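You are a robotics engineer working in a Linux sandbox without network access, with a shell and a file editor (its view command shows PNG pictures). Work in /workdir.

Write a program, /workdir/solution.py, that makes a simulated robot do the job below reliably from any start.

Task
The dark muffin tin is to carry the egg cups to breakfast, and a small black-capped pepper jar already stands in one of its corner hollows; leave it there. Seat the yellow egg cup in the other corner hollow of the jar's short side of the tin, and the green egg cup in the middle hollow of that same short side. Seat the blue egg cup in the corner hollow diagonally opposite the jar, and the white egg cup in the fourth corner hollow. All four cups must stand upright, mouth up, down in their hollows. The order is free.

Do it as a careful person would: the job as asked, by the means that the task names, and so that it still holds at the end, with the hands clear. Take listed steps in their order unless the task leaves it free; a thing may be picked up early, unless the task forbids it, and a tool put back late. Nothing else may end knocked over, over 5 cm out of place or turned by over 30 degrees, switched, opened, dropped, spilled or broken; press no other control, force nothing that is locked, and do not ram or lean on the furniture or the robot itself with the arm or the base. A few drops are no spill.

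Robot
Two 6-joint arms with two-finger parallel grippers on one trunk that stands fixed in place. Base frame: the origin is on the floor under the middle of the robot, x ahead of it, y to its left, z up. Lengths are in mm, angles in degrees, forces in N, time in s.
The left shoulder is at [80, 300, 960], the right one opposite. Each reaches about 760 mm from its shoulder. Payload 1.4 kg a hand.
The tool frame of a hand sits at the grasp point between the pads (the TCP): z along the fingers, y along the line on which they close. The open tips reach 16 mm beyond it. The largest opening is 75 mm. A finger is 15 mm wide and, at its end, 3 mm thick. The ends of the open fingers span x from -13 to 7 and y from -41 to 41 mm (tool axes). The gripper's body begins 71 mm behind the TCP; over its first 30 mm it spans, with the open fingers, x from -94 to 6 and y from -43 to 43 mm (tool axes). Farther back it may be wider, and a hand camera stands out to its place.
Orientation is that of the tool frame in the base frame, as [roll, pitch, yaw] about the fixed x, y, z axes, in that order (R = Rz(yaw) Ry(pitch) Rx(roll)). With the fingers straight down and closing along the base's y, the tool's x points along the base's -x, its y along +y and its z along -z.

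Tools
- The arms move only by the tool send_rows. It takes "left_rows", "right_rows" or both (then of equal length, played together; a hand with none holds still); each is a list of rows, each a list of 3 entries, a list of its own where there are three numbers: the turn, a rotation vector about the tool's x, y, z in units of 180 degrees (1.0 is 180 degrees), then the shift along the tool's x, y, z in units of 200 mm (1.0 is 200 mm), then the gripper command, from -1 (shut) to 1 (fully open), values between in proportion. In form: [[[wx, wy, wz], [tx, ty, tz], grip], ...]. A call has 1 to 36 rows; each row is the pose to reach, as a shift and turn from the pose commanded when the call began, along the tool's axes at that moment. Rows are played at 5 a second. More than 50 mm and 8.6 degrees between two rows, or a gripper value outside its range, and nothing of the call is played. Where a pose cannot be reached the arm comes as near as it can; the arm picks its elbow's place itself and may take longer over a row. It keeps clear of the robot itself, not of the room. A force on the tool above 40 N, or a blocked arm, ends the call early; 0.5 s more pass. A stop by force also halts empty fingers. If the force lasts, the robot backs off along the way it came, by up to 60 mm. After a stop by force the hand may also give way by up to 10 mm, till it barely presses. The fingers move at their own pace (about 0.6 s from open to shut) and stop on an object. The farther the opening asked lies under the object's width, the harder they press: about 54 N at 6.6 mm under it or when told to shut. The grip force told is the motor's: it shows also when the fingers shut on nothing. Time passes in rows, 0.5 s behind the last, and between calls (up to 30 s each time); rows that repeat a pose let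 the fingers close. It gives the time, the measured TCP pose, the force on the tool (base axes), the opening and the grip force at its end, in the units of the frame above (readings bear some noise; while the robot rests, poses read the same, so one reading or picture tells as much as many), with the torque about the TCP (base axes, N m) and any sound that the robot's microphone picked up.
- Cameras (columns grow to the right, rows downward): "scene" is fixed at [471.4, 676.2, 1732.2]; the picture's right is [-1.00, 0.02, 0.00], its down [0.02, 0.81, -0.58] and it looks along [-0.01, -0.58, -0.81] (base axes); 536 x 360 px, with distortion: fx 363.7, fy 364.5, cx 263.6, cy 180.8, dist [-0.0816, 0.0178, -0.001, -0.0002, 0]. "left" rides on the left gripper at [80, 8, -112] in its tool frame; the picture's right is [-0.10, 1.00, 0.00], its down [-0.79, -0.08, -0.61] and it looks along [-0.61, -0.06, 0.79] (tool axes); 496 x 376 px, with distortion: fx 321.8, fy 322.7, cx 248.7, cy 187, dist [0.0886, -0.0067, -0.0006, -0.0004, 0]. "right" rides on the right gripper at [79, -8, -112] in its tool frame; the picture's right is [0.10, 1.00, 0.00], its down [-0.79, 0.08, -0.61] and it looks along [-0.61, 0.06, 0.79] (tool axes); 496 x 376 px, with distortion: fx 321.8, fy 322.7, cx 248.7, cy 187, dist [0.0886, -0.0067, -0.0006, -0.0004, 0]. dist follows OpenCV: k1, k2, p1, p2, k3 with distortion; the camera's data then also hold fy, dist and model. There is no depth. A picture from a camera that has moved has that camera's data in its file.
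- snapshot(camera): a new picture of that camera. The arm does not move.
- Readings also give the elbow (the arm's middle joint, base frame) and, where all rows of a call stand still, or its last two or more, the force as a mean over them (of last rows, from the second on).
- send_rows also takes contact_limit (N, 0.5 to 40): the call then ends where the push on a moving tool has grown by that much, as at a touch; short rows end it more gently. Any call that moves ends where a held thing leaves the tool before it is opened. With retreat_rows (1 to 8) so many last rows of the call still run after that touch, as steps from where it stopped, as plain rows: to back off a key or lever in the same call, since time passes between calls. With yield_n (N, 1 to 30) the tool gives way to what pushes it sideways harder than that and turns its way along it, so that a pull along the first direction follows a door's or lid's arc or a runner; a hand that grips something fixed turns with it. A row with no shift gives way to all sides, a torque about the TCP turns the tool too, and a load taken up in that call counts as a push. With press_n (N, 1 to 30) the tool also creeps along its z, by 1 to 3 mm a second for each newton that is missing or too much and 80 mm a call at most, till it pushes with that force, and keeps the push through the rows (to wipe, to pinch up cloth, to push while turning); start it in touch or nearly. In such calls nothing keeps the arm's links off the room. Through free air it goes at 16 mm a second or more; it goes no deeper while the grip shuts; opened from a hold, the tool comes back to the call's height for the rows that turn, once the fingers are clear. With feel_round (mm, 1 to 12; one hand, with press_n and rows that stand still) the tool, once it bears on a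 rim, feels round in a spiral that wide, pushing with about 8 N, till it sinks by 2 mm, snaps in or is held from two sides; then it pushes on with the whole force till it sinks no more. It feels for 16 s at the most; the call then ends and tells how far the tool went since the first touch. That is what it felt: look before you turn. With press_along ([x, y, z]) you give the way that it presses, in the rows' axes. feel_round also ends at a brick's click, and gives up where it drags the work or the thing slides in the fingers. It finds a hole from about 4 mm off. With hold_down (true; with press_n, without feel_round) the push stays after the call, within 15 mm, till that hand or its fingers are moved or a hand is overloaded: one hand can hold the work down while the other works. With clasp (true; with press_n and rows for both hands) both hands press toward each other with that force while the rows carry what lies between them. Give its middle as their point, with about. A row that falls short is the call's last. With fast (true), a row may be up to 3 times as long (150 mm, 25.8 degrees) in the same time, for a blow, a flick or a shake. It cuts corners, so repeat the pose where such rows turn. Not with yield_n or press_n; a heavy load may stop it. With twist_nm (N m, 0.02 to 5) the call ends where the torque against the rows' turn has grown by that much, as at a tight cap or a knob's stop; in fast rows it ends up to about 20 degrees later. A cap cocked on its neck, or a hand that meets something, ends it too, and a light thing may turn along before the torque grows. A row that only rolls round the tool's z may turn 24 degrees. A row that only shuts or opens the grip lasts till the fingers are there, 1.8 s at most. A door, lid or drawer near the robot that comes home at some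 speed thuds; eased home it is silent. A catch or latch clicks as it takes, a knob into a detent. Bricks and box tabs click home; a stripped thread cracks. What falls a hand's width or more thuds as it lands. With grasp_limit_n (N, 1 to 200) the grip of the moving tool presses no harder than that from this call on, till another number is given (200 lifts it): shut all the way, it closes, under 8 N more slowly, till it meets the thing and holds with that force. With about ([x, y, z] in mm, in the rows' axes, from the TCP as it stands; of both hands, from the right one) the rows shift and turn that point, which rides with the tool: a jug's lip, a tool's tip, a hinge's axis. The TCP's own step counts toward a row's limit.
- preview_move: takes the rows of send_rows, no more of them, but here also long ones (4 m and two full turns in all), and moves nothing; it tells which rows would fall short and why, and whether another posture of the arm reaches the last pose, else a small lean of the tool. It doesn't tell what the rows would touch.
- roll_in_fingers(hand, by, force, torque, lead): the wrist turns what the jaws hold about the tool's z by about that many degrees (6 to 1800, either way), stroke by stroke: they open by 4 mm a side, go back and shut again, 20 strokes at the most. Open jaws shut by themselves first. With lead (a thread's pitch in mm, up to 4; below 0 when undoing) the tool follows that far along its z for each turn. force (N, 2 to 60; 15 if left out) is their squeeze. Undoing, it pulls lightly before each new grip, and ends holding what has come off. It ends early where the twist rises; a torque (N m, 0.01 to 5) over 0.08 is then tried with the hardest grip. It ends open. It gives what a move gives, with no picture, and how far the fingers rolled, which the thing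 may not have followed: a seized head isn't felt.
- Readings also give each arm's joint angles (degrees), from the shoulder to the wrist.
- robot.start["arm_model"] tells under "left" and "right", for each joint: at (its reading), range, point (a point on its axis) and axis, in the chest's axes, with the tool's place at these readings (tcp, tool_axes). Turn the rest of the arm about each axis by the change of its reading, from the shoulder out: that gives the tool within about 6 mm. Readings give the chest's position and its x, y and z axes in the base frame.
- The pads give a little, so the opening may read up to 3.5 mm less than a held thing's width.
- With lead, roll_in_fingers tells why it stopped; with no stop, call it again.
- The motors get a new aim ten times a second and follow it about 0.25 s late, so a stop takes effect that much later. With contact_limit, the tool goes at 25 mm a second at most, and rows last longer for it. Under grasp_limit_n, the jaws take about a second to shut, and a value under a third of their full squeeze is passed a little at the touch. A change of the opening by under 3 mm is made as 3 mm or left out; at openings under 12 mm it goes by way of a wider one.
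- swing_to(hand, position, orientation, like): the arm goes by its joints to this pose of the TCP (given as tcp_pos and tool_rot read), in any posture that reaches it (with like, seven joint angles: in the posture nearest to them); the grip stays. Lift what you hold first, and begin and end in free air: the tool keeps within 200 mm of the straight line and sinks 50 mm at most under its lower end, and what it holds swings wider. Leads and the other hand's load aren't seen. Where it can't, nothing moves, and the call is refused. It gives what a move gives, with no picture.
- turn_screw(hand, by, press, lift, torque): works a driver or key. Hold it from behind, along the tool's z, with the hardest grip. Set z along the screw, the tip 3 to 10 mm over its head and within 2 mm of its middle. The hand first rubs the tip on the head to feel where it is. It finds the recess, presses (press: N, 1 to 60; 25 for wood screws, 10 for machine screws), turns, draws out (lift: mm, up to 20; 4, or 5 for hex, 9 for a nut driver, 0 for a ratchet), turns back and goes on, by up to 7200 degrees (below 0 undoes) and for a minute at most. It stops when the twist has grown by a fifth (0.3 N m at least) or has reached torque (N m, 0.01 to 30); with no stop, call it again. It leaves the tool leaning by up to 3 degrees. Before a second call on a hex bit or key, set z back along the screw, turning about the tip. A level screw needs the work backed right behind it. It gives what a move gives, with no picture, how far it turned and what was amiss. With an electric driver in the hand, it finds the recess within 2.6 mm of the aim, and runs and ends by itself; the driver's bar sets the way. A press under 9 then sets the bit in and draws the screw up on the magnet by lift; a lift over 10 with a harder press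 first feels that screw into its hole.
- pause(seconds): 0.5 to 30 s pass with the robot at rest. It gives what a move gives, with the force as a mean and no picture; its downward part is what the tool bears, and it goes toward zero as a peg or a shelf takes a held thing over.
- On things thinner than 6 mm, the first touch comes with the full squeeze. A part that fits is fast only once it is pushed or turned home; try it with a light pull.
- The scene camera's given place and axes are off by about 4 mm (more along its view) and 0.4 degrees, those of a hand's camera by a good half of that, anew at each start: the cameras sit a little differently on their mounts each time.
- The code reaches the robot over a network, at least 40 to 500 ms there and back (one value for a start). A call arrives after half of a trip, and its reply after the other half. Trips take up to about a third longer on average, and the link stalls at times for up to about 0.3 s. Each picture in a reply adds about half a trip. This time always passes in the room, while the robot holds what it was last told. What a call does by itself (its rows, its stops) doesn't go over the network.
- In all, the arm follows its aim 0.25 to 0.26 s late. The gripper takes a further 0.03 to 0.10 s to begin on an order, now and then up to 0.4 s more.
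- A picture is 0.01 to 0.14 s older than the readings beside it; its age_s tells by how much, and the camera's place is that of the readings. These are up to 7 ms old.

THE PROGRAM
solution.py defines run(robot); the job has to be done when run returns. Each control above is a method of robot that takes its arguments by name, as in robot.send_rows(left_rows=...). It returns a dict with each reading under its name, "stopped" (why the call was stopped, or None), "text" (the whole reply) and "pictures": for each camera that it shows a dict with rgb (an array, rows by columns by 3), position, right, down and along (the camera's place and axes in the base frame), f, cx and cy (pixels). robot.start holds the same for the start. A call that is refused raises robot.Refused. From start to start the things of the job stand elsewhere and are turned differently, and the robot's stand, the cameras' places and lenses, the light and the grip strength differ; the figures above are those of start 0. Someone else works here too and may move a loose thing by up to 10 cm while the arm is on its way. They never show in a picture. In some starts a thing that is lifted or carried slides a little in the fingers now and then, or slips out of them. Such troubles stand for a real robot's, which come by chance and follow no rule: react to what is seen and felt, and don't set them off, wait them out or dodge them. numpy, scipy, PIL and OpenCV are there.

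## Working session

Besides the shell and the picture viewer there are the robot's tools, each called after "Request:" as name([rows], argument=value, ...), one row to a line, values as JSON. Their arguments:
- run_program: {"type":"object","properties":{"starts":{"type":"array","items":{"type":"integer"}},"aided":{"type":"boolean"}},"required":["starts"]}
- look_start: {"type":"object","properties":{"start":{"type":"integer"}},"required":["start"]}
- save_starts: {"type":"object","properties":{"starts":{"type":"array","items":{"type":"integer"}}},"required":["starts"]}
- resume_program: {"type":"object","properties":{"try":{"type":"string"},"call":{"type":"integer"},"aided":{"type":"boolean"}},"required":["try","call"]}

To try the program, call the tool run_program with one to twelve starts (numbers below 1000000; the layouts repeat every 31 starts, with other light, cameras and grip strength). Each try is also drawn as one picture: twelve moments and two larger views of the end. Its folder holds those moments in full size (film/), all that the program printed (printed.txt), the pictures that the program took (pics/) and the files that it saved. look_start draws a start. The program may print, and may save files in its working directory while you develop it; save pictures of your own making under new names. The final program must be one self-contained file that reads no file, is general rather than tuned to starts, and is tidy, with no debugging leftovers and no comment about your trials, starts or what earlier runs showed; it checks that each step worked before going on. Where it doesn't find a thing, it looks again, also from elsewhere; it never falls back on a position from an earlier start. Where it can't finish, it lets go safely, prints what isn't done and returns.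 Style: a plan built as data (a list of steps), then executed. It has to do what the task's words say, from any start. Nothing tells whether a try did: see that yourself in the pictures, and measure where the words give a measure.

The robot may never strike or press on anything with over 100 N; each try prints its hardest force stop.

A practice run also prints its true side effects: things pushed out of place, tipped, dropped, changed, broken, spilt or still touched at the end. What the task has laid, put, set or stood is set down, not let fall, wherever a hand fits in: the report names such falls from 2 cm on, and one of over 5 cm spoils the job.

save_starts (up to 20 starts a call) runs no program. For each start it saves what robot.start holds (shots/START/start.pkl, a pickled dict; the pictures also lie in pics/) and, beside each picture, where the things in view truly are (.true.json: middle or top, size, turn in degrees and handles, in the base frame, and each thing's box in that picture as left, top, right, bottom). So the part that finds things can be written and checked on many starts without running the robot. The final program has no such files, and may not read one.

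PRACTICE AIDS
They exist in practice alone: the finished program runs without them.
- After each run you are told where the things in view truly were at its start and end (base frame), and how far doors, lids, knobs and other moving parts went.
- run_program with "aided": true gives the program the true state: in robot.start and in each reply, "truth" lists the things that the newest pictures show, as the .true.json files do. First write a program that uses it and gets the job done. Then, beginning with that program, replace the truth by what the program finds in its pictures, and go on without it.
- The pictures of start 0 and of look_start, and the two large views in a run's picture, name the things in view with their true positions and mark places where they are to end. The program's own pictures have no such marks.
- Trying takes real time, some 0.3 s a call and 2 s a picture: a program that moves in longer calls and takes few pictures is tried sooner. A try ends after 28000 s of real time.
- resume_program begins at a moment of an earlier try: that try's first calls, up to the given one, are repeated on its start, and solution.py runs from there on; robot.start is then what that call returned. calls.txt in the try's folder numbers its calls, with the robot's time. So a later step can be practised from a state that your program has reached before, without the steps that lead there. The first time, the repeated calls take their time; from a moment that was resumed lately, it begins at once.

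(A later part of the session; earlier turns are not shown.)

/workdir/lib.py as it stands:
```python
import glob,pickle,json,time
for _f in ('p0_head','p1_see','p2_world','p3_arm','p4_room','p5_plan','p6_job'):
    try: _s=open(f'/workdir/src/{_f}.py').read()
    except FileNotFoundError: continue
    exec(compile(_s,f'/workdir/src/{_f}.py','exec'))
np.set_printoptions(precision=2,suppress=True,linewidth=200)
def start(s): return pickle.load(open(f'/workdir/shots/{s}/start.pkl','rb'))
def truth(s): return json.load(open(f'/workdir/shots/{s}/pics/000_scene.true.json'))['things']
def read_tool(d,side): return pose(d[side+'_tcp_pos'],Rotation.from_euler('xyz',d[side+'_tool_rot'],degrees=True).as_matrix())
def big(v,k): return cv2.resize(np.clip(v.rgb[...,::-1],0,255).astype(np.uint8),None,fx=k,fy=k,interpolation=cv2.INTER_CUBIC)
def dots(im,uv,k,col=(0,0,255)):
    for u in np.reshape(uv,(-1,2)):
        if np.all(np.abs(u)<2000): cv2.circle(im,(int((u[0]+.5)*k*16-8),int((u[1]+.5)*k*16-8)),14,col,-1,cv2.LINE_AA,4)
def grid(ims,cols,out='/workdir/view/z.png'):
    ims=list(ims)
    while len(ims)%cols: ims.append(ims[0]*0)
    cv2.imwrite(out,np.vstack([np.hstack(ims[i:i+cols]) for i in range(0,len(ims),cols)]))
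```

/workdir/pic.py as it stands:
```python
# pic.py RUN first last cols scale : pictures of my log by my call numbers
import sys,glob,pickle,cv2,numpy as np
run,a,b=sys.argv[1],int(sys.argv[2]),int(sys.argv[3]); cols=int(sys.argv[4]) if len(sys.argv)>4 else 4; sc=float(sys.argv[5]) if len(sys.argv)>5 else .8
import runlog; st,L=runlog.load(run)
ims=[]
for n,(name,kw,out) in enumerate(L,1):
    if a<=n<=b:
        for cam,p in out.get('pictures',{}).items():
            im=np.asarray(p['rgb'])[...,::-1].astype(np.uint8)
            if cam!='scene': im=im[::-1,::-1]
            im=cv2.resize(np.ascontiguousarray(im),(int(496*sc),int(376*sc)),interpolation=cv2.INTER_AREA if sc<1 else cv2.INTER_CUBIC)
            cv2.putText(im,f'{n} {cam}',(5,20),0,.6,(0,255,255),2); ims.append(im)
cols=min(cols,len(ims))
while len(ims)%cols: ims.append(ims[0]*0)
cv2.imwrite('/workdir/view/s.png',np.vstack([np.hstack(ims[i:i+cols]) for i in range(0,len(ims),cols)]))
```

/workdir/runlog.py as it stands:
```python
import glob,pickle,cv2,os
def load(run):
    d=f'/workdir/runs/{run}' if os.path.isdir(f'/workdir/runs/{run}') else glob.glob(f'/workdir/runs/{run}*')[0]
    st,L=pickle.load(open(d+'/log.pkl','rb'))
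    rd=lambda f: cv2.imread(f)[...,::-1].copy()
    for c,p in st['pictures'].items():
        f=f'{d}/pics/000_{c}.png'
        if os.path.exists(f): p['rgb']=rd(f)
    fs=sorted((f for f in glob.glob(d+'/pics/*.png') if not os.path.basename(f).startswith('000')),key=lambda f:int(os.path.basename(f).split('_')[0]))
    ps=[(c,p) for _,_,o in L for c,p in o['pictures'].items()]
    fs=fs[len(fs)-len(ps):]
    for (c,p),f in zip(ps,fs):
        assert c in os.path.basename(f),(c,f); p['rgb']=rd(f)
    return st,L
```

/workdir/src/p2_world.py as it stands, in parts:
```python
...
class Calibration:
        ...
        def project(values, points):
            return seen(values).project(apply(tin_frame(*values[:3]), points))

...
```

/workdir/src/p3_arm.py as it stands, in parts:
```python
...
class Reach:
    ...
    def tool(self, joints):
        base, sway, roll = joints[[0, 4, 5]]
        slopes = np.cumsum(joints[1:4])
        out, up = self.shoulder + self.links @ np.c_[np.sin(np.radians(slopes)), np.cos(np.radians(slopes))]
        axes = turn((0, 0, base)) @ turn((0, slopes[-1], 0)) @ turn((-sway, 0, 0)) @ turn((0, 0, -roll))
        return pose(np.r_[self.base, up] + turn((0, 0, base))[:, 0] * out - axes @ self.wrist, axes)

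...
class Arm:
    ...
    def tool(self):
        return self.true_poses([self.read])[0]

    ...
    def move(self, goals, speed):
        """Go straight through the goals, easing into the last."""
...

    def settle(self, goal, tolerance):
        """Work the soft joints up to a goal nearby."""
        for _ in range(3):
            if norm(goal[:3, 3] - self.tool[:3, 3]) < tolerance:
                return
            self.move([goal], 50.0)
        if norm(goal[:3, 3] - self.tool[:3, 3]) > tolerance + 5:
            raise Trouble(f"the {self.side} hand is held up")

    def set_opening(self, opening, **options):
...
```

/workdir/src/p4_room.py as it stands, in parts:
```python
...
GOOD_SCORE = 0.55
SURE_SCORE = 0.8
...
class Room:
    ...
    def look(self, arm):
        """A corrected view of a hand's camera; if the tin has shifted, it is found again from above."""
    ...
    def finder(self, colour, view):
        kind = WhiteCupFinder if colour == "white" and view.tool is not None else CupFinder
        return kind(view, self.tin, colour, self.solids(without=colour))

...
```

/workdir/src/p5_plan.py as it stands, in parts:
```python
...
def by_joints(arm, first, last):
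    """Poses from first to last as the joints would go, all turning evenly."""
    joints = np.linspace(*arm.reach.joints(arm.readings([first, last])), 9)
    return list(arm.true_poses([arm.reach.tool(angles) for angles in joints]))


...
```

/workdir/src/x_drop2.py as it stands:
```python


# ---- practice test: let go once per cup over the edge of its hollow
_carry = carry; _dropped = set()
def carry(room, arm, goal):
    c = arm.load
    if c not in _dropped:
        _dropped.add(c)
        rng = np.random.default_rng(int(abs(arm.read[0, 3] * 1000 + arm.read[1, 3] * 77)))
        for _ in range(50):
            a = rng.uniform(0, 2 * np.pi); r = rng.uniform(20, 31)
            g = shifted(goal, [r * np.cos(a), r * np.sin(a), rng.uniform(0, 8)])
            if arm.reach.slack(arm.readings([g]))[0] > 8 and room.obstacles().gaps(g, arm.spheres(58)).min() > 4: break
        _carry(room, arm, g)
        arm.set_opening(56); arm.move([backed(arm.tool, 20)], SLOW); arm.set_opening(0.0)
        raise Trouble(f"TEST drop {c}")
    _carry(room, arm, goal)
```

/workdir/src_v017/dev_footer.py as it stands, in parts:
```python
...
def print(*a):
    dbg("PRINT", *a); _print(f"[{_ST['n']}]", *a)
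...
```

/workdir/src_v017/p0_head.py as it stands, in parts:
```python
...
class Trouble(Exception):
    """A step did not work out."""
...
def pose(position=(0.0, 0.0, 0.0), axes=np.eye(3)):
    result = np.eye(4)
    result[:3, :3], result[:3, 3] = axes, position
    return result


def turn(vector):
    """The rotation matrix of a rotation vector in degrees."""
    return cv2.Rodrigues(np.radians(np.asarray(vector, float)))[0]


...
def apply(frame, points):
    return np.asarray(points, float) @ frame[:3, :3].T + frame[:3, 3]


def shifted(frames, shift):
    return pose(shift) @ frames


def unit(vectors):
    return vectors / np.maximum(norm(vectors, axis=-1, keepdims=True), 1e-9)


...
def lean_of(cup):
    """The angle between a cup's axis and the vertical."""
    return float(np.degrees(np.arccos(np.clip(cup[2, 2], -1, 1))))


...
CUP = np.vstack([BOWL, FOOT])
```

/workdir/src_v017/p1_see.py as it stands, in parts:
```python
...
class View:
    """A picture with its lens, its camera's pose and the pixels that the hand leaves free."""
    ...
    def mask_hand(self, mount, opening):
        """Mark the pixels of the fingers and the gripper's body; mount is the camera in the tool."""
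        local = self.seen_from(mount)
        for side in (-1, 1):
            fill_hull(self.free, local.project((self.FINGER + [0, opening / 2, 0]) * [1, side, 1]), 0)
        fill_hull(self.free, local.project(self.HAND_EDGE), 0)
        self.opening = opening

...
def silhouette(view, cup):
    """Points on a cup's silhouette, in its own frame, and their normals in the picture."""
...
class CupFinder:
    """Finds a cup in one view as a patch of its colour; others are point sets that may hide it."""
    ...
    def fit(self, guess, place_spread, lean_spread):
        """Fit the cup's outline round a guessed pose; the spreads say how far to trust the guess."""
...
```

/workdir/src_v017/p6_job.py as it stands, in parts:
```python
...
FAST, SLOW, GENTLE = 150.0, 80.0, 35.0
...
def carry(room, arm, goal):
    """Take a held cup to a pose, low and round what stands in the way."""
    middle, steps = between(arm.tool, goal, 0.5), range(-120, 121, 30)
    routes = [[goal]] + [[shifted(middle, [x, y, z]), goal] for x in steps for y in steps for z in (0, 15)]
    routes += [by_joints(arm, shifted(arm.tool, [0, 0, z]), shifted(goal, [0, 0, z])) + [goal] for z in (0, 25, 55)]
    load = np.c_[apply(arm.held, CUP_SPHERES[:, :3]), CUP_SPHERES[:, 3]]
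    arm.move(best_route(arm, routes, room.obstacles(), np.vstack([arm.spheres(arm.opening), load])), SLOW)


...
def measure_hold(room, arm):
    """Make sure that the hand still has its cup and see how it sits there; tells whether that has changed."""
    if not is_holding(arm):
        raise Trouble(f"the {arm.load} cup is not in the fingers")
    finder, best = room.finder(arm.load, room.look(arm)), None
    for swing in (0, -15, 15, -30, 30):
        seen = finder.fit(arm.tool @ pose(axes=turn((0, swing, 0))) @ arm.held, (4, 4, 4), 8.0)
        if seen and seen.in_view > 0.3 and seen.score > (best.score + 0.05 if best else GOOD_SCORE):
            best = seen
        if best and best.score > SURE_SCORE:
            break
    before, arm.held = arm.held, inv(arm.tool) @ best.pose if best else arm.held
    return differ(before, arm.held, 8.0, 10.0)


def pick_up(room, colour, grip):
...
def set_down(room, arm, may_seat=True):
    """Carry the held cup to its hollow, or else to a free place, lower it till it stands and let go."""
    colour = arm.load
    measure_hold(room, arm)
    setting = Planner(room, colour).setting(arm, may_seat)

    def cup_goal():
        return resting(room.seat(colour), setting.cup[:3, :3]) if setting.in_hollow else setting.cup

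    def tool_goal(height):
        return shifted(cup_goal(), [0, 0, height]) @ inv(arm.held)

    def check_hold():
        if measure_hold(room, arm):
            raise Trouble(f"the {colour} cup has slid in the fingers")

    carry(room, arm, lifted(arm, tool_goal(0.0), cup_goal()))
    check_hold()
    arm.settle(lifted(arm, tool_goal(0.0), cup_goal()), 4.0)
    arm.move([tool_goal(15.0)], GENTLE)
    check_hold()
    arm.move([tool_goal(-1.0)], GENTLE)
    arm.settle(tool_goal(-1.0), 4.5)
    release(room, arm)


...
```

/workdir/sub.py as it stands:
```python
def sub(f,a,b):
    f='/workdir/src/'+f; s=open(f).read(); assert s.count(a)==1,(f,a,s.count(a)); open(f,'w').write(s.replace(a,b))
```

View /workdir/view/s.png

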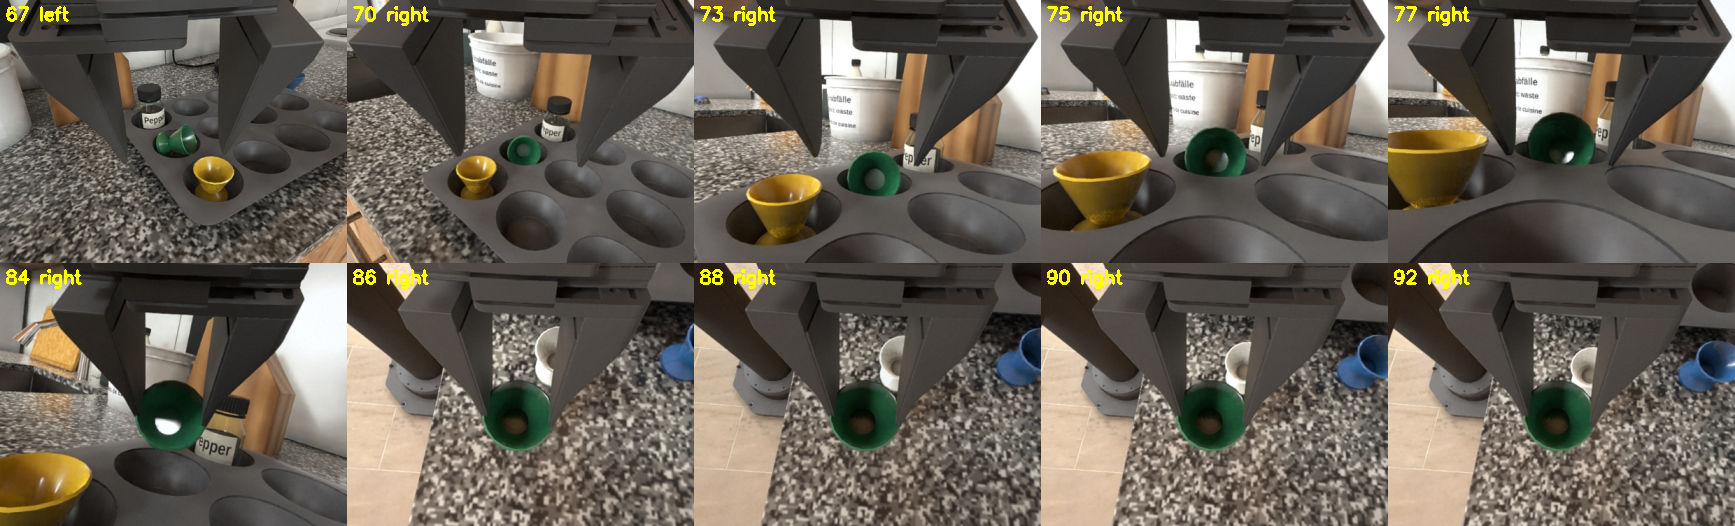

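```bash
cd /workdir && awk -F'[][ ]' '$2>=190 && $2<=222' runs/019_start4/debug.txt | grep -v " match " | cut -c1-190; echo ...; awk -F'[][ ]' '$2>=240 && $2<=250' runs/019_start4/debug.txt | grep -v " match " | cut -c1-190; echo; awk -F'[][ ]' '$2>=88 && $2<=104' runs/019_start8/debug.txt | grep -v " match " | cut -c1-190; python pic.py 019_start4 190 246 6 0.6
```

```text
[190 t414]   sight blue True [ 473.7 -189.2  928.6] lean 57 score 0.96 true [475.0, -186.0, 928.0] tilt 57 err [-1.3 -3.2  0.6] 
[190 t414] GRIP right cost 13.3 pitch 14.1 open 62.0 joints [13.5 27.5 63.5 76.3  6.2 21.2]
[191 t423] play r 6 tool [ 447.7 -211.3  999. ] p 14.2 lag [ 0.4  0.3 -2.4] w 62.5 F [-6.7, -1.7, -3.5] 0.1 miss [ 3.1  0.2 -0.2]
[192 t423]   sight blue True [ 471.4 -190.3  930.2] lean 55 score 1.00 true [475.0, -186.0, 928.0] tilt 57 err [-3.6 -4.3  2.2] 
[193 t425] play r 4 tool [ 452.4 -207.3  969.3] p 13.0 lag [-0.4  0.1 -5.8] w 62.5 F [-1.3, 0.4, 1.1] 0.1 miss [ 2.   0.8 -0.3]
[194 t425]   sight blue True [ 471.9 -190.2  929.7] lean 56 score 0.99 true [475.0, -186.0, 928.0] tilt 57 err [-3.1 -4.2  1.7] 
[195 t428] play r 4 tool [ 454.3 -204.   945.5] p 13.3 lag [-1.3  2.8 -3.9] w 62.5 F [0.3, -0.4, 1.8] 0.0 miss [ 0.4  0.4 -2. ]
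[196 t428]   sight blue True [ 472.2 -189.9  927.9] lean 53 score 0.99 true [475.0, -186.0, 928.0] tilt 57 err [-2.8 -3.9 -0.1] 
[197 t430] play r 3 tool [ 454.3 -202.1  947.3] p 10.0 lag [ 1.1  0.8 -1.3] w 62.5 F [-5.0, -2.3, -1.6] 0.0 miss [-0.1  0.4  0.5]
[198 t432] play r 2 tool [ 456.9 -203.2  947.4] p 9.8 lag [-1.5  1.9 -1.3] w 39.2 F [0.2, -0.6, 0.7] 20.8
[199 t434] play r 5 tool [ 456.9 -202.4  986.2] p 9.5 lag [ 0.5  1.7 -0.7] w 38.9 F [-8.3, -2.9, -4.2] 20.3 miss [ 0.   0.8 -0.5]
[200 t434]   held score 0.93 rim [-1.4  1.2  5.5] axis -41.6 3.4 lean 51 foot off seat [12.8  5.7 54.7] true [476.0, -185.0, 965.0] tilt 63 err [-4.2 -7.4  2.5]
[200 t434] SET True cost 4.1 lean 0 [ 473.8 -189.4  921. ] joints [ -4.9  33.4  71.5  76.   41.7 -83.6]
[201 t442] play r 28 tool [ 472.3 -192.5  983.4] p 41.2 lag [-0.4  0.   8.4] w 38.9 F [4.2, -1.1, -1.0] 27.0 miss [-0.1 -0.5 -2.5]
[202 t442]   held score 0.89 rim [-1.   0.7  5. ] axis -41.3 4.6 lean 1 foot off seat [-1.3  0.9 36. ] true [478.0, -186.0, 952.0] tilt 16 err [-5.  -2.9  5. ]
[203 t444] play r 5 tool [ 471.5 -192.4  964.8] p 41.3 lag [1.1 0.3 4.3] w 38.9 F [-0.6, 0.3, 1.8] 26.6 miss [-1.4 -0.1  3.4]
[204 t444]   held score 0.89 rim [-0.8  0.8  4.9] axis -42.0 5.5 lean 1 foot off seat [-1.8 -0.1 19.3] true [478.0, -187.0, 935.0] tilt 16 err [-5.3 -2.7  5.3]
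[205 t447] play r 5 tool [ 469.1 -190.1  954.6] p 44.0 lag [  3.6  -2.4 -12.6] w 38.9 F [-1.4, 0.6, 4.5] 26.6 miss [-3.7  2.5  9.6]
[206 t448] play r 4 tool [ 468.7 -188.7  954.3] p 44.0 lag [  6.3  -3.1 -18.9] w 38.9 F [-2.0, -1.3, 6.6] 26.5 miss [-4.1  3.9  9.3]
[207 t450] play r 4 tool [ 469.5 -190.4  953.6] p 44.1 lag [ 10.4  -6.7 -23.1] w 38.9 F [-3.7, -0.7, 6.3] 26.3 miss [-3.3  2.2  8.6]
[208 t452] play r 3 tool [ 469.1 -188.8  953.6] p 44.3 lag [ 11.4  -5.7 -25.9] w 38.9 F [-8.8, -1.1, 7.2] 26.2 miss [-3.7  3.8  8.6]
[208 t452] PRINT seat the blue cup: the right hand is held up
[209 t453] play r 5 tool [ 471.6 -191.3  980.5] p 42.8 lag [0.8 0.4 8. ] w 38.9 F [0.8, -0.9, -1.9] 26.2 miss [ 2.4 -2.5 -5.2]
[210 t453]   held score 0.93 rim [-0.8  0.8  4.5] axis -41.6 6.3 lean 1 foot off seat [-0.2  0.2 35. ] true [480.0, -188.0, 950.0] tilt 16 err [-5.9 -1.6  6. ]
[210 t453] SET True cost 4.3 lean 0 [ 474.  -189.6  921. ] joints [ -4.9  35.9  67.9  78.8  42.  -76.9]
[211 t456] play r 4 tool [ 473.9 -194.6  981. ] p 40.4 lag [ 1.   1.2 -1.3] w 38.9 F [-5.1, 0.6, -1.5] 26.2 miss [ 0.9 -2.5 -3.8]
[212 t456]   held score 0.88 rim [-0.5  1.   4.1] axis -41.9 8.1 lean 2 foot off seat [ 1.4 -4.4 36. ] true [483.0, -191.0, 951.0] tilt 19 err [-7.7 -2.3  6. ]
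[213 t458] play r 3 tool [ 477.3 -195.5  979.4] p 41.9 lag [-0.7  1.8  9. ] w 38.9 F [5.3, -0.5, -0.3] 26.1 miss [ 5.  -3.4 -4.9]
[214 t460] play r 3 tool [ 472.7 -192.6  984.7] p 42.0 lag [1.5 2.7 8.3] w 38.9 F [-6.5, 1.3, -3.1] 26.1 miss [ 0.4 -0.5  0.4]
[215 t462] play r 6 tool [ 477.  -192.3  977.3] p 45.3 lag [  0.9   0.6 -19.3] w 38.9 F [1.1, -4.4, 7.3] 25.6 miss [ 4.7 -0.2 17.1]
[216 t462]   held score 0.89 rim [-0.5  1.   4. ] axis -41.8 8.4 lean 3 foot off seat [ 6.9  2.  33.1] true [488.0, -186.0, 949.0] tilt 19 err [-7.9 -2.2  5.1]
[217 t464] play r 7 tool [ 475.2 -193.   974. ] p 47.3 lag [ -0.8   1.2 -42.1] w 38.5 F [0.1, -5.5, 12.3] 24.6 miss [ 2.6 -1.5 29.8]
[218 t467] play r 6 tool [ 475.3 -190.4  972.8] p 48.5 lag [ -2.7   2.6 -51.7] w 38.5 F [-2.5, -7.4, 12.6] 24.8 miss [ 2.7  1.2 28.6]
[219 t468] play r 5 tool [ 475.3 -190.   972.6] p 48.6 lag [ -2.8   2.5 -52.5] w 38.5 F [-3.7, -7.4, 13.0] 24.7 miss [ 2.7  1.6 28.4]
[220 t470] play r 5 tool [ 474.7 -188.3  972.7] p 49.1 lag [ -2.4   1.  -53. ] w 38.5 F [-3.9, -6.7, 13.1] 24.3 miss [ 2.1  3.2 28.5]
[220 t470] PRINT seat the blue cup: the right hand is held up
[221 t472] play r 3 tool [ 473.  -183.4  976.6] p 47.7 lag [ 2.6  0.8 -1.7] w 38.5 F [-6.4, 1.1, -0.6] 24.5 miss [-1.7  5.  -9.3]
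[222 t472]   held score 0.92 rim [-0.8  1.2  3.7] axis -40.1 8.0 lean 7 foot off seat [ 1.5 11.4 31.6] true [484.0, -177.0, 947.0] tilt 18 err [-9.  -3.1  5.5]
[222 t472] SET True cost 4.6 lean 4 [ 475.4 -188.5  922.3] joints [ -4.   33.   70.7  75.6  39.2 -84.6]
...
[240 t500] play r 3 tool [ 476.8 -183.7  976.8] p 39.6 lag [-0.7  1.8 -3.3] w 38.5 F [3.2, -0.9, 1.8] 24.9 miss [-2.9  1.3 -8.5]
[240 t500] PRINT seat the blue cup: the right hand is held up
[241 t501] play r 3 tool [ 478.2 -184.3  986.6] p 39.8 lag [0.9 2.2 7. ] w 38.5 F [-7.2, 1.8, -3.7] 24.2 miss [ 1.4 -0.6 -2.2]
[242 t501]   held score 0.94 rim [-0.7  1.3  3.7] axis -40.7 9.6 lean 6 foot off seat [-2.3  0.5 41.8] true [487.0, -181.0, 956.0] tilt 19 err [-8.7 -2.   6.6]
[242 t501] SET False cost 13.2 lean 0 [ 520.4 -309.5  917. ] joints [ 17.1  36.3  67.9  74.1 -41.6 107.1]
[242 t501] PRINT put aside what is still held: the right hand has no free way
[243 t505] play r 3 tool [ 479.3 -184.4 1001.1] p 39.8 lag [0.7 2.5 5.3] w 38.5 F [-2.1, 0.4, -2.7] 24.6 miss [0.3 0.  2.4]
[244 t505]   held score 0.92 rim [-0.9  1.1  3.8] axis -39.4 8.4 lean 4 foot off seat [ 0.3  1.6 56. ] true [489.0, -181.0, 971.0] tilt 19 err [-8.6 -1.5  5.9]
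[244 t505] SET False cost 12.9 lean 0 [ 520.5 -309.6  917. ] joints [ 16.7  35.4  68.5  73.2 -40.1 107.6]
[244 t505] PRINT put aside what is still held: the right hand has no free way
[245 t509] play r 3 tool [ 480.9 -183.5 1015.3] p 39.8 lag [1.  1.5 0. ] w 38.5 F [-5.2, 1.2, -1.7] 24.1 miss [0.3 0.7 2. ]
[246 t509]   held score 0.91 rim [-0.7  1.2  3.5] axis -40.5 7.3 lean 2 foot off seat [ 3.3  1.  70.8] true [491.0, -182.0, 986.0] tilt 19 err [-8.4 -0.6  5.8]
[246 t509] SET False cost 13.1 lean 0 [ 520.6 -309.4  917. ] joints [ 16.9  34.7  70.2  71.  -40.8 107.4]
[246 t509] PRINT put aside what is still held: the right hand has no free way
[247 t512] play r 3 tool [ 483.4 -184.3 1017.7] p 39.6 lag [1.4 1.6 0.5] w 38.5 F [-5.8, 1.1, -2.1] 24.3 miss [  1.4  -0.4 -10.1]
[248 t515] play r 9 tool [ 487.2 -183.5  980.8] p 41.1 lag [ 0.5  0.7 -6. ] w 38.5 F [4.8, -2.7, 3.7] 24.4 miss [3.8 0.8 5.7]
[249 t517] play r 2 tool [ 487.3 -184.2  981. ] p 41.2 lag [ 0.4  1.4 -6.2] w 51.4 F [2.1, -0.5, 0.3] 0.1
[250 t519] play r 5 tool [ 487.1 -212.8 1002.6] p 40.6 lag [ 0.4 -1.8 -4. ] w 51.4 F [-9.0, 3.3, -1.1] 0.1 miss [ 0.9 -2.3 -8.6]

[88 t144]   sight white True [ 593.4 -139.8  926.2] lean 51 score 0.96 true [594.0, -139.0, 928.0] tilt 53 err [-0.6 -0.8 -1.8] 
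[88 t144] GRIP right cost 29.9 pitch 28.2 open 52.0 joints [21.6 44.6 41.  66.1  1.3 61.8]
[89 t166] play r 2 tool [ 437.3 -201.8 1041.4] p 18.0 lag [-2.2  0.8  2.1] w 51.2 F [3.8, 1.1, 2.5] 0.0
[90 t170] play r 16 tool [ 567.  -135.6  999.3] p 29.7 lag [ 0.2  2.3 -3.7] w 51.2 F [4.7, 2.2, 2.7] 0.1 miss [3.8 4.2 6.4]
[91 t171] play r 3 tool [ 560.  -140.4  986.5] p 27.1 lag [ 0.1 -0.7 -3. ] w 51.2 F [-2.9, -0.6, -0.8] 0.0 miss [-3.2 -0.6 -6.5]
[92 t171]   sight white True [ 589.7 -141.   929.6] lean 51 score 0.96 true [594.0, -139.0, 928.0] tilt 53 err [-4.3 -2.   1.6] 
[93 t173] play r 4 tool [ 574.6 -133.2  971.9] p 27.4 lag [ 3.4  0.1 -4. ] w 51.2 F [-6.1, -2.1, -1.2] 0.2 miss [-0.2  1.1  4.2]
[94 t173]   sight white True [ 589.2 -141.2  930.5] lean 50 score 0.97 true [594.0, -139.0, 928.0] tilt 53 err [-4.8 -2.2  2.5] 
[95 t175] play r 4 tool [ 578.8 -132.   953.6] p 27.0 lag [  4.5   1.  -13.2] w 51.2 F [-7.7, -2.6, 1.0] 0.5 miss [-4.5 -1.3  4.5]
[96 t176] play r 3 tool [ 580.9 -131.3  954.3] p 27.0 lag [  8.6   2.2 -11.4] w 51.2 F [-1.4, -0.3, 4.4] 0.5 miss [-2.4 -0.6  5.2]
[97 t178] play r 3 tool [ 580.8 -131.4  954.3] p 27.3 lag [ 10.3   2.7 -12.3] w 51.2 F [2.6, 2.1, 8.1] 0.6 miss [-2.4 -0.7  5.2]
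[98 t179] play r 3 tool [ 580.9 -131.4  954. ] p 27.3 lag [ 11.8   3.1 -15.7] w 51.2 F [-1.8, 1.1, 7.5] 0.3 miss [-2.3 -0.7  4.9]
[99 t179]   sight white True [ 590.2 -140.3  929.6] lean 50 score 0.92 true [595.0, -139.0, 928.0] tilt 53 err [-4.8 -1.3  1.6] 
[100 t181] play r 3 tool [ 591.7 -128.2  952.4] p 29.8 lag [  2.9   1.2 -17.8] w 51.2 F [-0.2, 0.1, 3.9] 0.1 miss [7.5 1.6 4.1]
[101 t182] play r 3 tool [ 590.3 -125.6  952. ] p 29.7 lag [ -8.5  -0.3 -22.8] w 50.8 F [-6.9, -3.6, 2.5] 0.1 miss [6.1 4.2 3.7]
[102 t183] play r 3 tool [ 590.4 -128.2  952.7] p 29.6 lag [ -8.3  -2.8 -19.5] w 50.8 F [0.0, -0.2, 2.2] 0.0 miss [6.2 1.6 4.4]
[102 t183] PRINT seat the white cup: the right hand is held up
[103 t185] play r 6 tool [ 566.5 -138.4 1002.8] p 29.4 lag [-0.9 -1.7  5.1] w 51.2 F [11.8, 3.5, 4.2] 0.0 miss [0.3 2.  2.3]
[104 t189] play r 16 tool [ 447.  -182.  1040.1] p 18.3 lag [-3.  -1.5  3.6] w 51.2 F [4.4, 1.7, 2.6] 0.1 miss [0.4 1.6 0.1]
```

View /workdir/view/s.png

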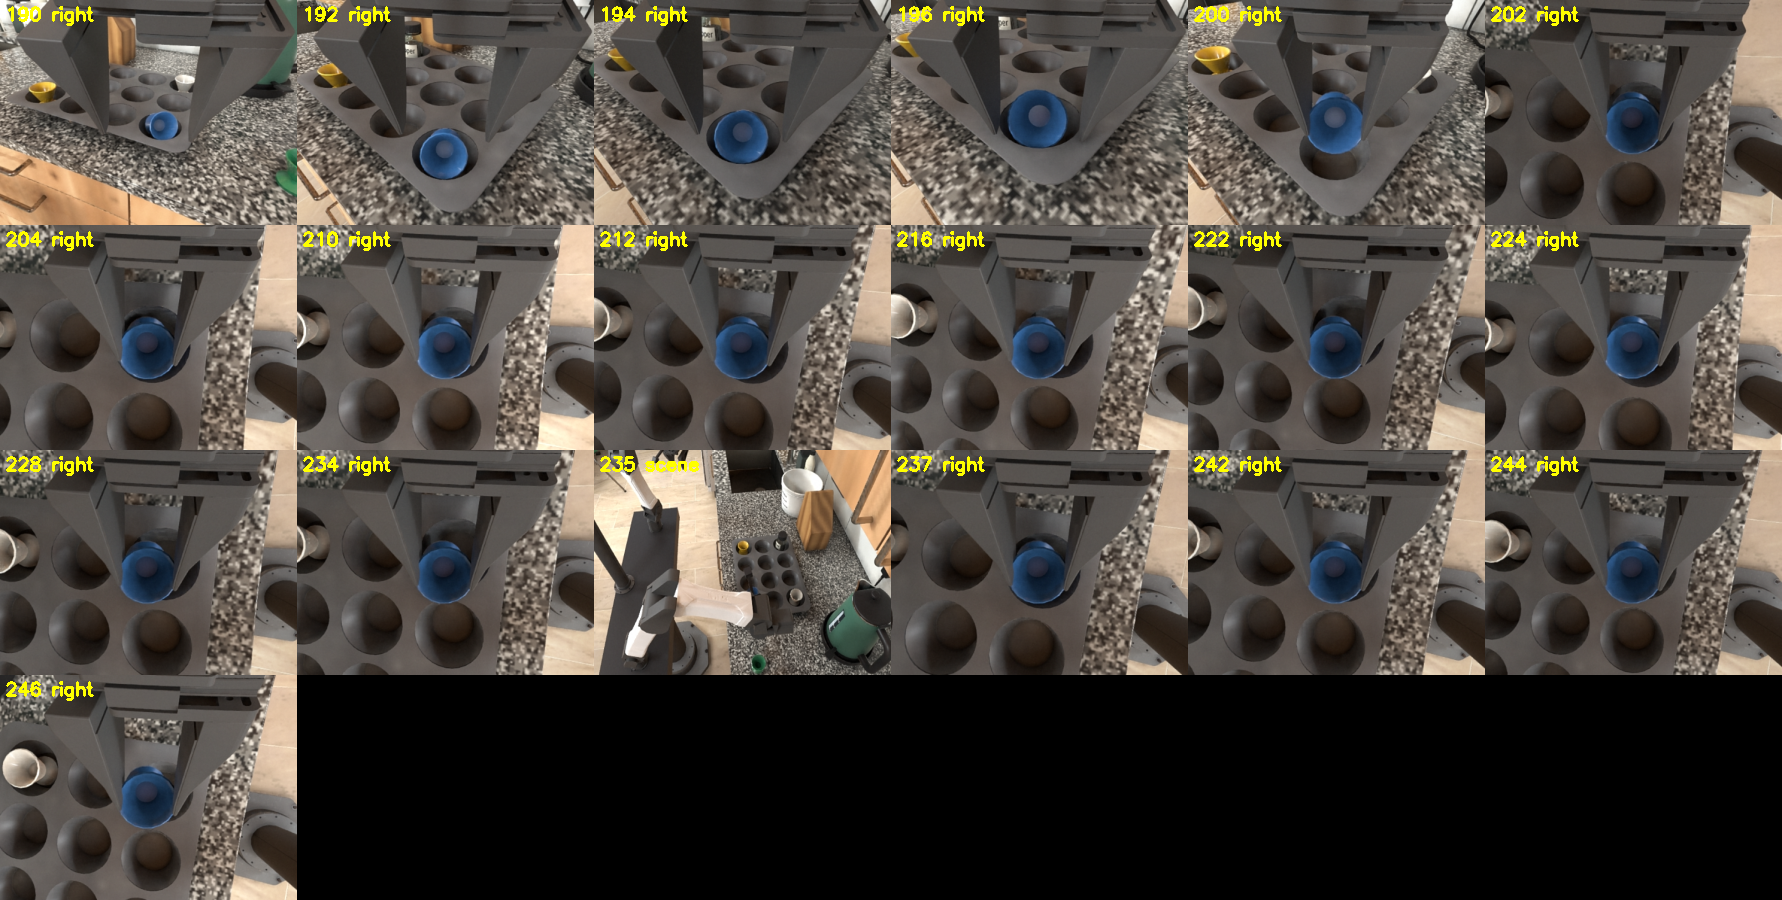

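```bash
cd /workdir && cat > t_hold.py <<'E'
from lib import *
import runlog, sys
st,L=runlog.load('019_start4')
ims=[]
for n in (84,86,200,202,210):
    o=L[n-1][2]; V=o['view']; cam,p=next(iter(o['pictures'].items()))
    v=View(p); v.pose=V['pose']; v.mask_hand(V['mount'],V['opening']); v.tool=V['tool']
    col=V['load']; f=CupFinder(v,V['tin'],col,[apply(c,CUP) for c in V['cups'].values()])
    T=o['truth']; T=T['things'] if isinstance(T,dict) else T
    est=V['tool']@V['held']
    tr=min([x for x in T if x['name']=='egg cup'],key=lambda x:norm(np.array(x['centre'])-est[:3,3]))
    print(n,col,'true tilt',tr.get('tilt'),'prior lean %.0f'%lean_of(est),'angle to sight %.0f'%np.degrees(np.arccos(unit(v.pose[:3,3]-est[:3,3])@est[:3,2])))
    for sw in (0,-15,15,-30,30):
        s=f.fit(V['tool']@pose(axes=turn((0,sw,0)))@V['held'],(4,4,4),8.0)
        h=inv(V['tool'])@s.pose
        print('   ',sw,'score %.2f view %.2f lean %.0f'%(s.score,s.in_view,lean_of(s.pose)),'axis %.0f %.0f'%(np.degrees(np.arctan2(-h[0,2],-h[2,2])),np.degrees(np.arcsin(h[1,2]))),'rim',apply(h,[0,0,21]))
        im=big(v,2); dots(im,v.project(apply(s.pose,silhouette(v,s.pose)[0])),2)
        u=(v.project(est[:3,3])*2).astype(int); c=im[max(u[1]-140,0):,max(u[0]-140,0):][:280,:280]
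        ims.append(np.ascontiguousarray(cv2.resize(c,(240,240))[::-1,::-1]))
grid(ims,5)
E
python t_hold.py
```

```text
84 green true tilt 64 prior lean 66 angle to sight 12
    0 score 0.88 view 0.63 lean 68 axis -22 -1 rim [1.3  0.45 9.16]
    -15 score 0.87 view 0.65 lean 83 axis -37 -3 rim [ 1.44  0.46 10.85]
    15 score 0.57 view 0.63 lean 59 axis -13 -2 rim [2.09 0.18 6.81]
    -30 score 0.90 view 0.65 lean 92 axis -46 2 rim [ 2.15  1.01 11.47]
    30 score 0.40 view 0.72 lean 40 axis 6 -4 rim [4.27 0.23 4.21]
86 green true tilt 6 prior lean 1 angle to sight 10
    0 score 0.66 view 0.63 lean 4 axis -19 2 rim [ 1.21 -0.49 11.36]
    -15 score 0.77 view 0.66 lean 26 axis -47 -6 rim [3.09 0.11 9.8 ]
    15 score 0.53 view 0.69 lean 16 axis -6 1 rim [ 0.76  0.42 12.01]
    -30 score 0.84 view 0.64 lean 28 axis -49 3 rim [ 0.36  1.48 17.34]
    30 score 0.43 view 0.73 lean 30 axis 9 3 rim [ 6.54 -0.65 -0.01]
200 blue true tilt 63 prior lean 52 angle to sight 7
    0 score 0.93 view 0.61 lean 51 axis -42 3 rim [-1.39  1.15  5.47]
    -15 score 1.00 view 0.63 lean 62 axis -53 -5 rim [-2.    0.36 10.13]
    15 score 0.94 view 0.62 lean 39 axis -29 -1 rim [-2.67  0.86  6.17]
    -30 score 0.99 view 0.63 lean 62 axis -53 -5 rim [-1.93  0.29 10.  ]
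    30 score 0.95 view 0.62 lean 31 axis -21 2 rim [-2.92  1.65  5.03]
202 blue true tilt 16 prior lean 1 angle to sight 9
    0 score 0.89 view 0.63 lean 1 axis -41 5 rim [-1.01  0.69  5.  ]
    -15 score 1.00 view 0.64 lean 15 axis -54 -5 rim [-2.27 -0.   11.46]
    15 score 0.88 view 0.61 lean 14 axis -27 1 rim [-1.86  0.22  4.73]
    -30 score 0.61 view 0.64 lean 28 axis -69 1 rim [2.61 1.05 7.88]
    30 score 0.94 view 0.60 lean 21 axis -20 6 rim [-3.69  3.12  5.08]
210 blue true tilt 16 prior lean 0 angle to sight 10
    0 score 0.93 view 0.62 lean 1 axis -42 6 rim [-0.8   0.81  4.51]
    -15 score 0.99 view 0.64 lean 16 axis -54 -5 rim [-2.26  0.02 11.45]
    15 score 0.86 view 0.63 lean 9 axis -34 8 rim [-1.62  0.84  5.02]
    -30 score 0.99 view 0.63 lean 15 axis -54 -4 rim [-2.24  0.25 11.55]
    30 score 0.94 view 0.60 lean 22 axis -20 7 rim [-3.78  3.41  4.94]
```

View /workdir/view/z.png

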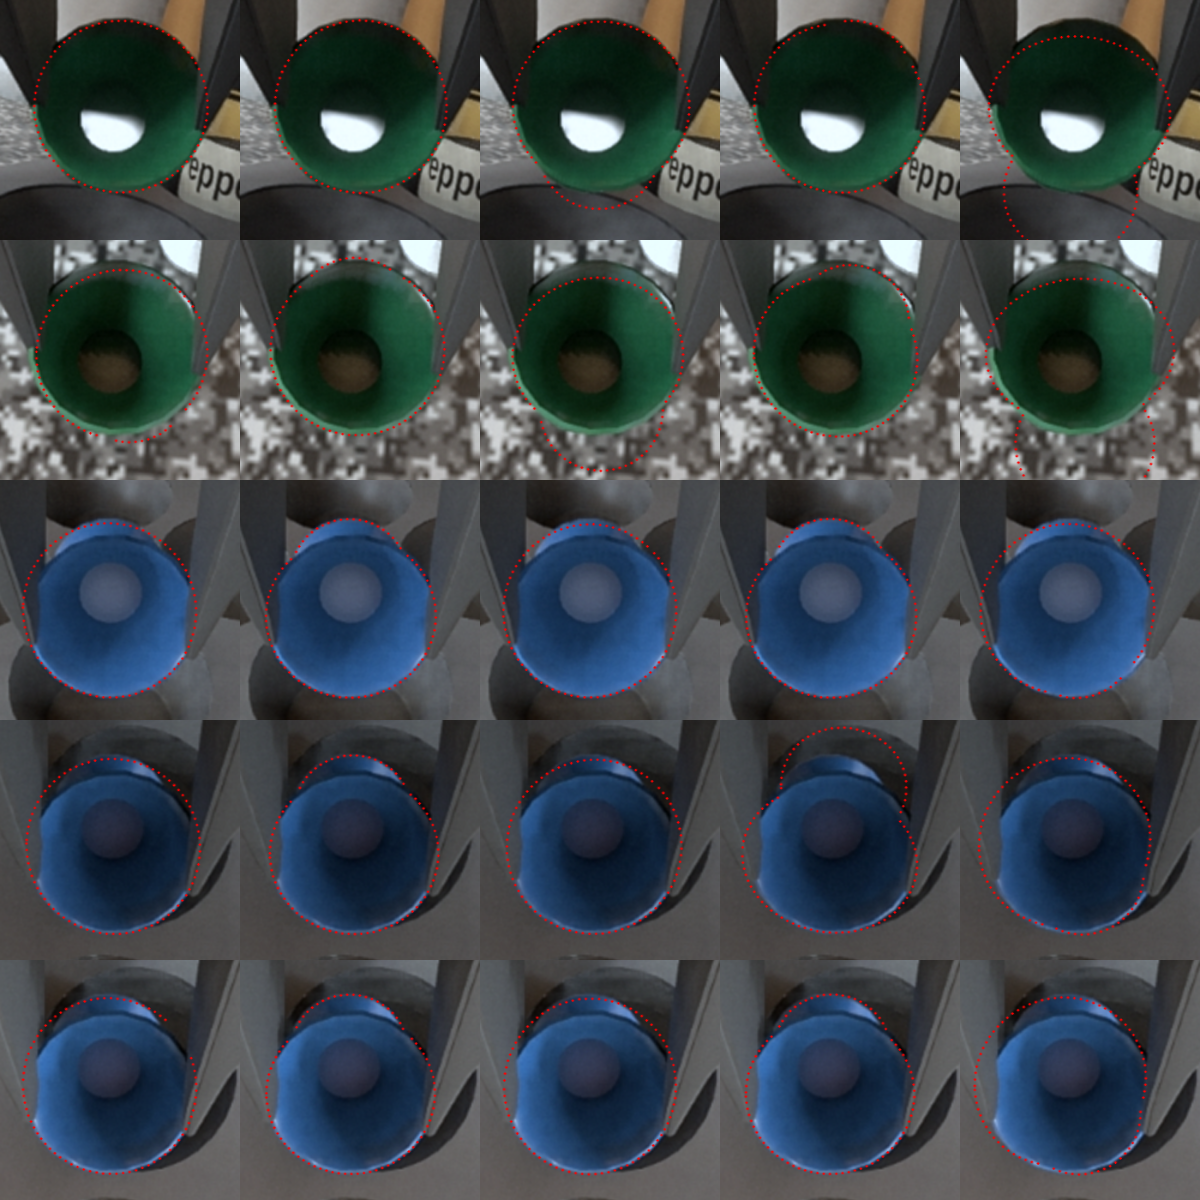

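```bash
cd /workdir && cat > /tmp/ed4.py <<'E'
from sub import sub
sub('p6_job.py','''    finder, best = room.finder(arm.load, room.look(arm)), None
    for swing in (0, -15, 15, -30, 30):
        seen = finder.fit(arm.tool @ pose(axes=turn((0, swing, 0))) @ arm.held, (4, 4, 4), 8.0)
        if seen and seen.in_view > 0.3 and seen.score > (best.score + 0.05 if best else GOOD_SCORE):
            best = seen
        if best and best.score > SURE_SCORE:
            break
''','''    finder, best = room.finder(arm.load, room.look(arm)), None
    # Seen end on, a cup's outline says little of its lean: then only a flawless fit counts.
    end_on = abs(unit(apply(inv(arm.held), arm.mount[:3, 3]))[2]) > 0.92
    least, enough = (0.95, 0.95) if end_on else (GOOD_SCORE, SURE_SCORE)
    for swing in (0, -15, 15, -30, 30):
        seen = finder.fit(arm.tool @ pose(axes=turn((0, swing, 0))) @ arm.held, (4, 4, 4), 8.0)
        if seen and seen.in_view > 0.3 and seen.score > (best.score + 0.05 if best else least):
            best = seen
        if best and best.score > enough:
            break
''')
sub('p6_job.py','''    arm.move([tool_goal(15.0)], GENTLE)
    check_hold()
    arm.move([tool_goal(-1.0)], GENTLE)
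    arm.settle(tool_goal(-1.0), 4.5)
''','''    arm.move([tool_goal(15.0)], GENTLE)
    arm.settle(tool_goal(15.0), 9.0)
    check_hold()
    arm.move([tool_goal(-1.0)], GENTLE)
    arm.settle(tool_goal(-1.0), 4.5, spare=9.0)
''')
sub('p6_job.py','''    routes += [by_joints(arm, shifted(arm.tool, [0, 0, z]), shifted(goal, [0, 0, z])) + [goal] for z in (0, 25, 55)]
''','''    for rise in (0, 25, 55, 90):
        routes.append(by_joints(arm, *shifted(np.array([arm.tool, goal]), [0, 0, rise])) + [goal])
''')
sub('p3_arm.py','''    def settle(self, goal, tolerance):
        """Work the soft joints up to a goal nearby."""
        for _ in range(3):
            if norm(goal[:3, 3] - self.tool[:3, 3]) < tolerance:
                return
            self.move([goal], 50.0)
        if norm(goal[:3, 3] - self.tool[:3, 3]) > tolerance + 5:
            raise Trouble(f"the {self.side} hand is held up")
''','''    def settle(self, goal, tolerance, spare=5.0):
        """Work the soft joints up to a goal nearby, but do not press on against something."""
        miss, before = norm(goal[:3, 3] - self.tool[:3, 3]), np.inf
        for _ in range(3):
            if miss < tolerance or miss > max(before - 2, tolerance + 5):
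                break
            self.move([goal], 50.0)
            miss, before = norm(goal[:3, 3] - self.tool[:3, 3]), miss
        if miss > tolerance + spare:
            raise Trouble(f"the {self.side} hand is held up")
''')
E
PYTHONPATH=. python /tmp/ed4.py; cat > t_end.py <<'E'
from lib import *
import runlog,glob,os
# in normal runs: how near to end-on do holds come, and would the early stop of settle have fired?
A=[]
for d in sorted(glob.glob('runs/015_*')):
    st,L=pickle.load(open(d+'/log.pkl','rb'))
    for n,k,o in L:
        V=o.get('view')
        if V and V.get('load'): A.append(abs(unit(apply(inv(V['held']),V['mount'][:3,3]))[2]))
print(len(A),'holds; most end-on',max(A))
E
python t_end.py; grep -h "miss" runs/015_*/debug.txt | python -c "
import sys,re,numpy as np
M=[(int(re.search(r'play . (\d+)',l).group(1)),np.linalg.norm(np.array(re.search(r'miss \[(.*)\]',l).group(1).split(),float))) for l in sys.stdin]
m=np.array([x for n,x in M if n<=4]); print(len(m),'short moves; miss percentiles',np.percentile(m,[50,90,99,100]).round(1))"
sed -i 's/rng.uniform(20, 31)/rng.uniform(20, 27)/' src/x_drop2.py; ./build.sh dev src/x_drop2.py
```

```text
108 holds; most end-on 0.7034057836079419
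127 short moves; miss percentiles [2.1 6.  8.2 8.8]
1703 solution.py
```

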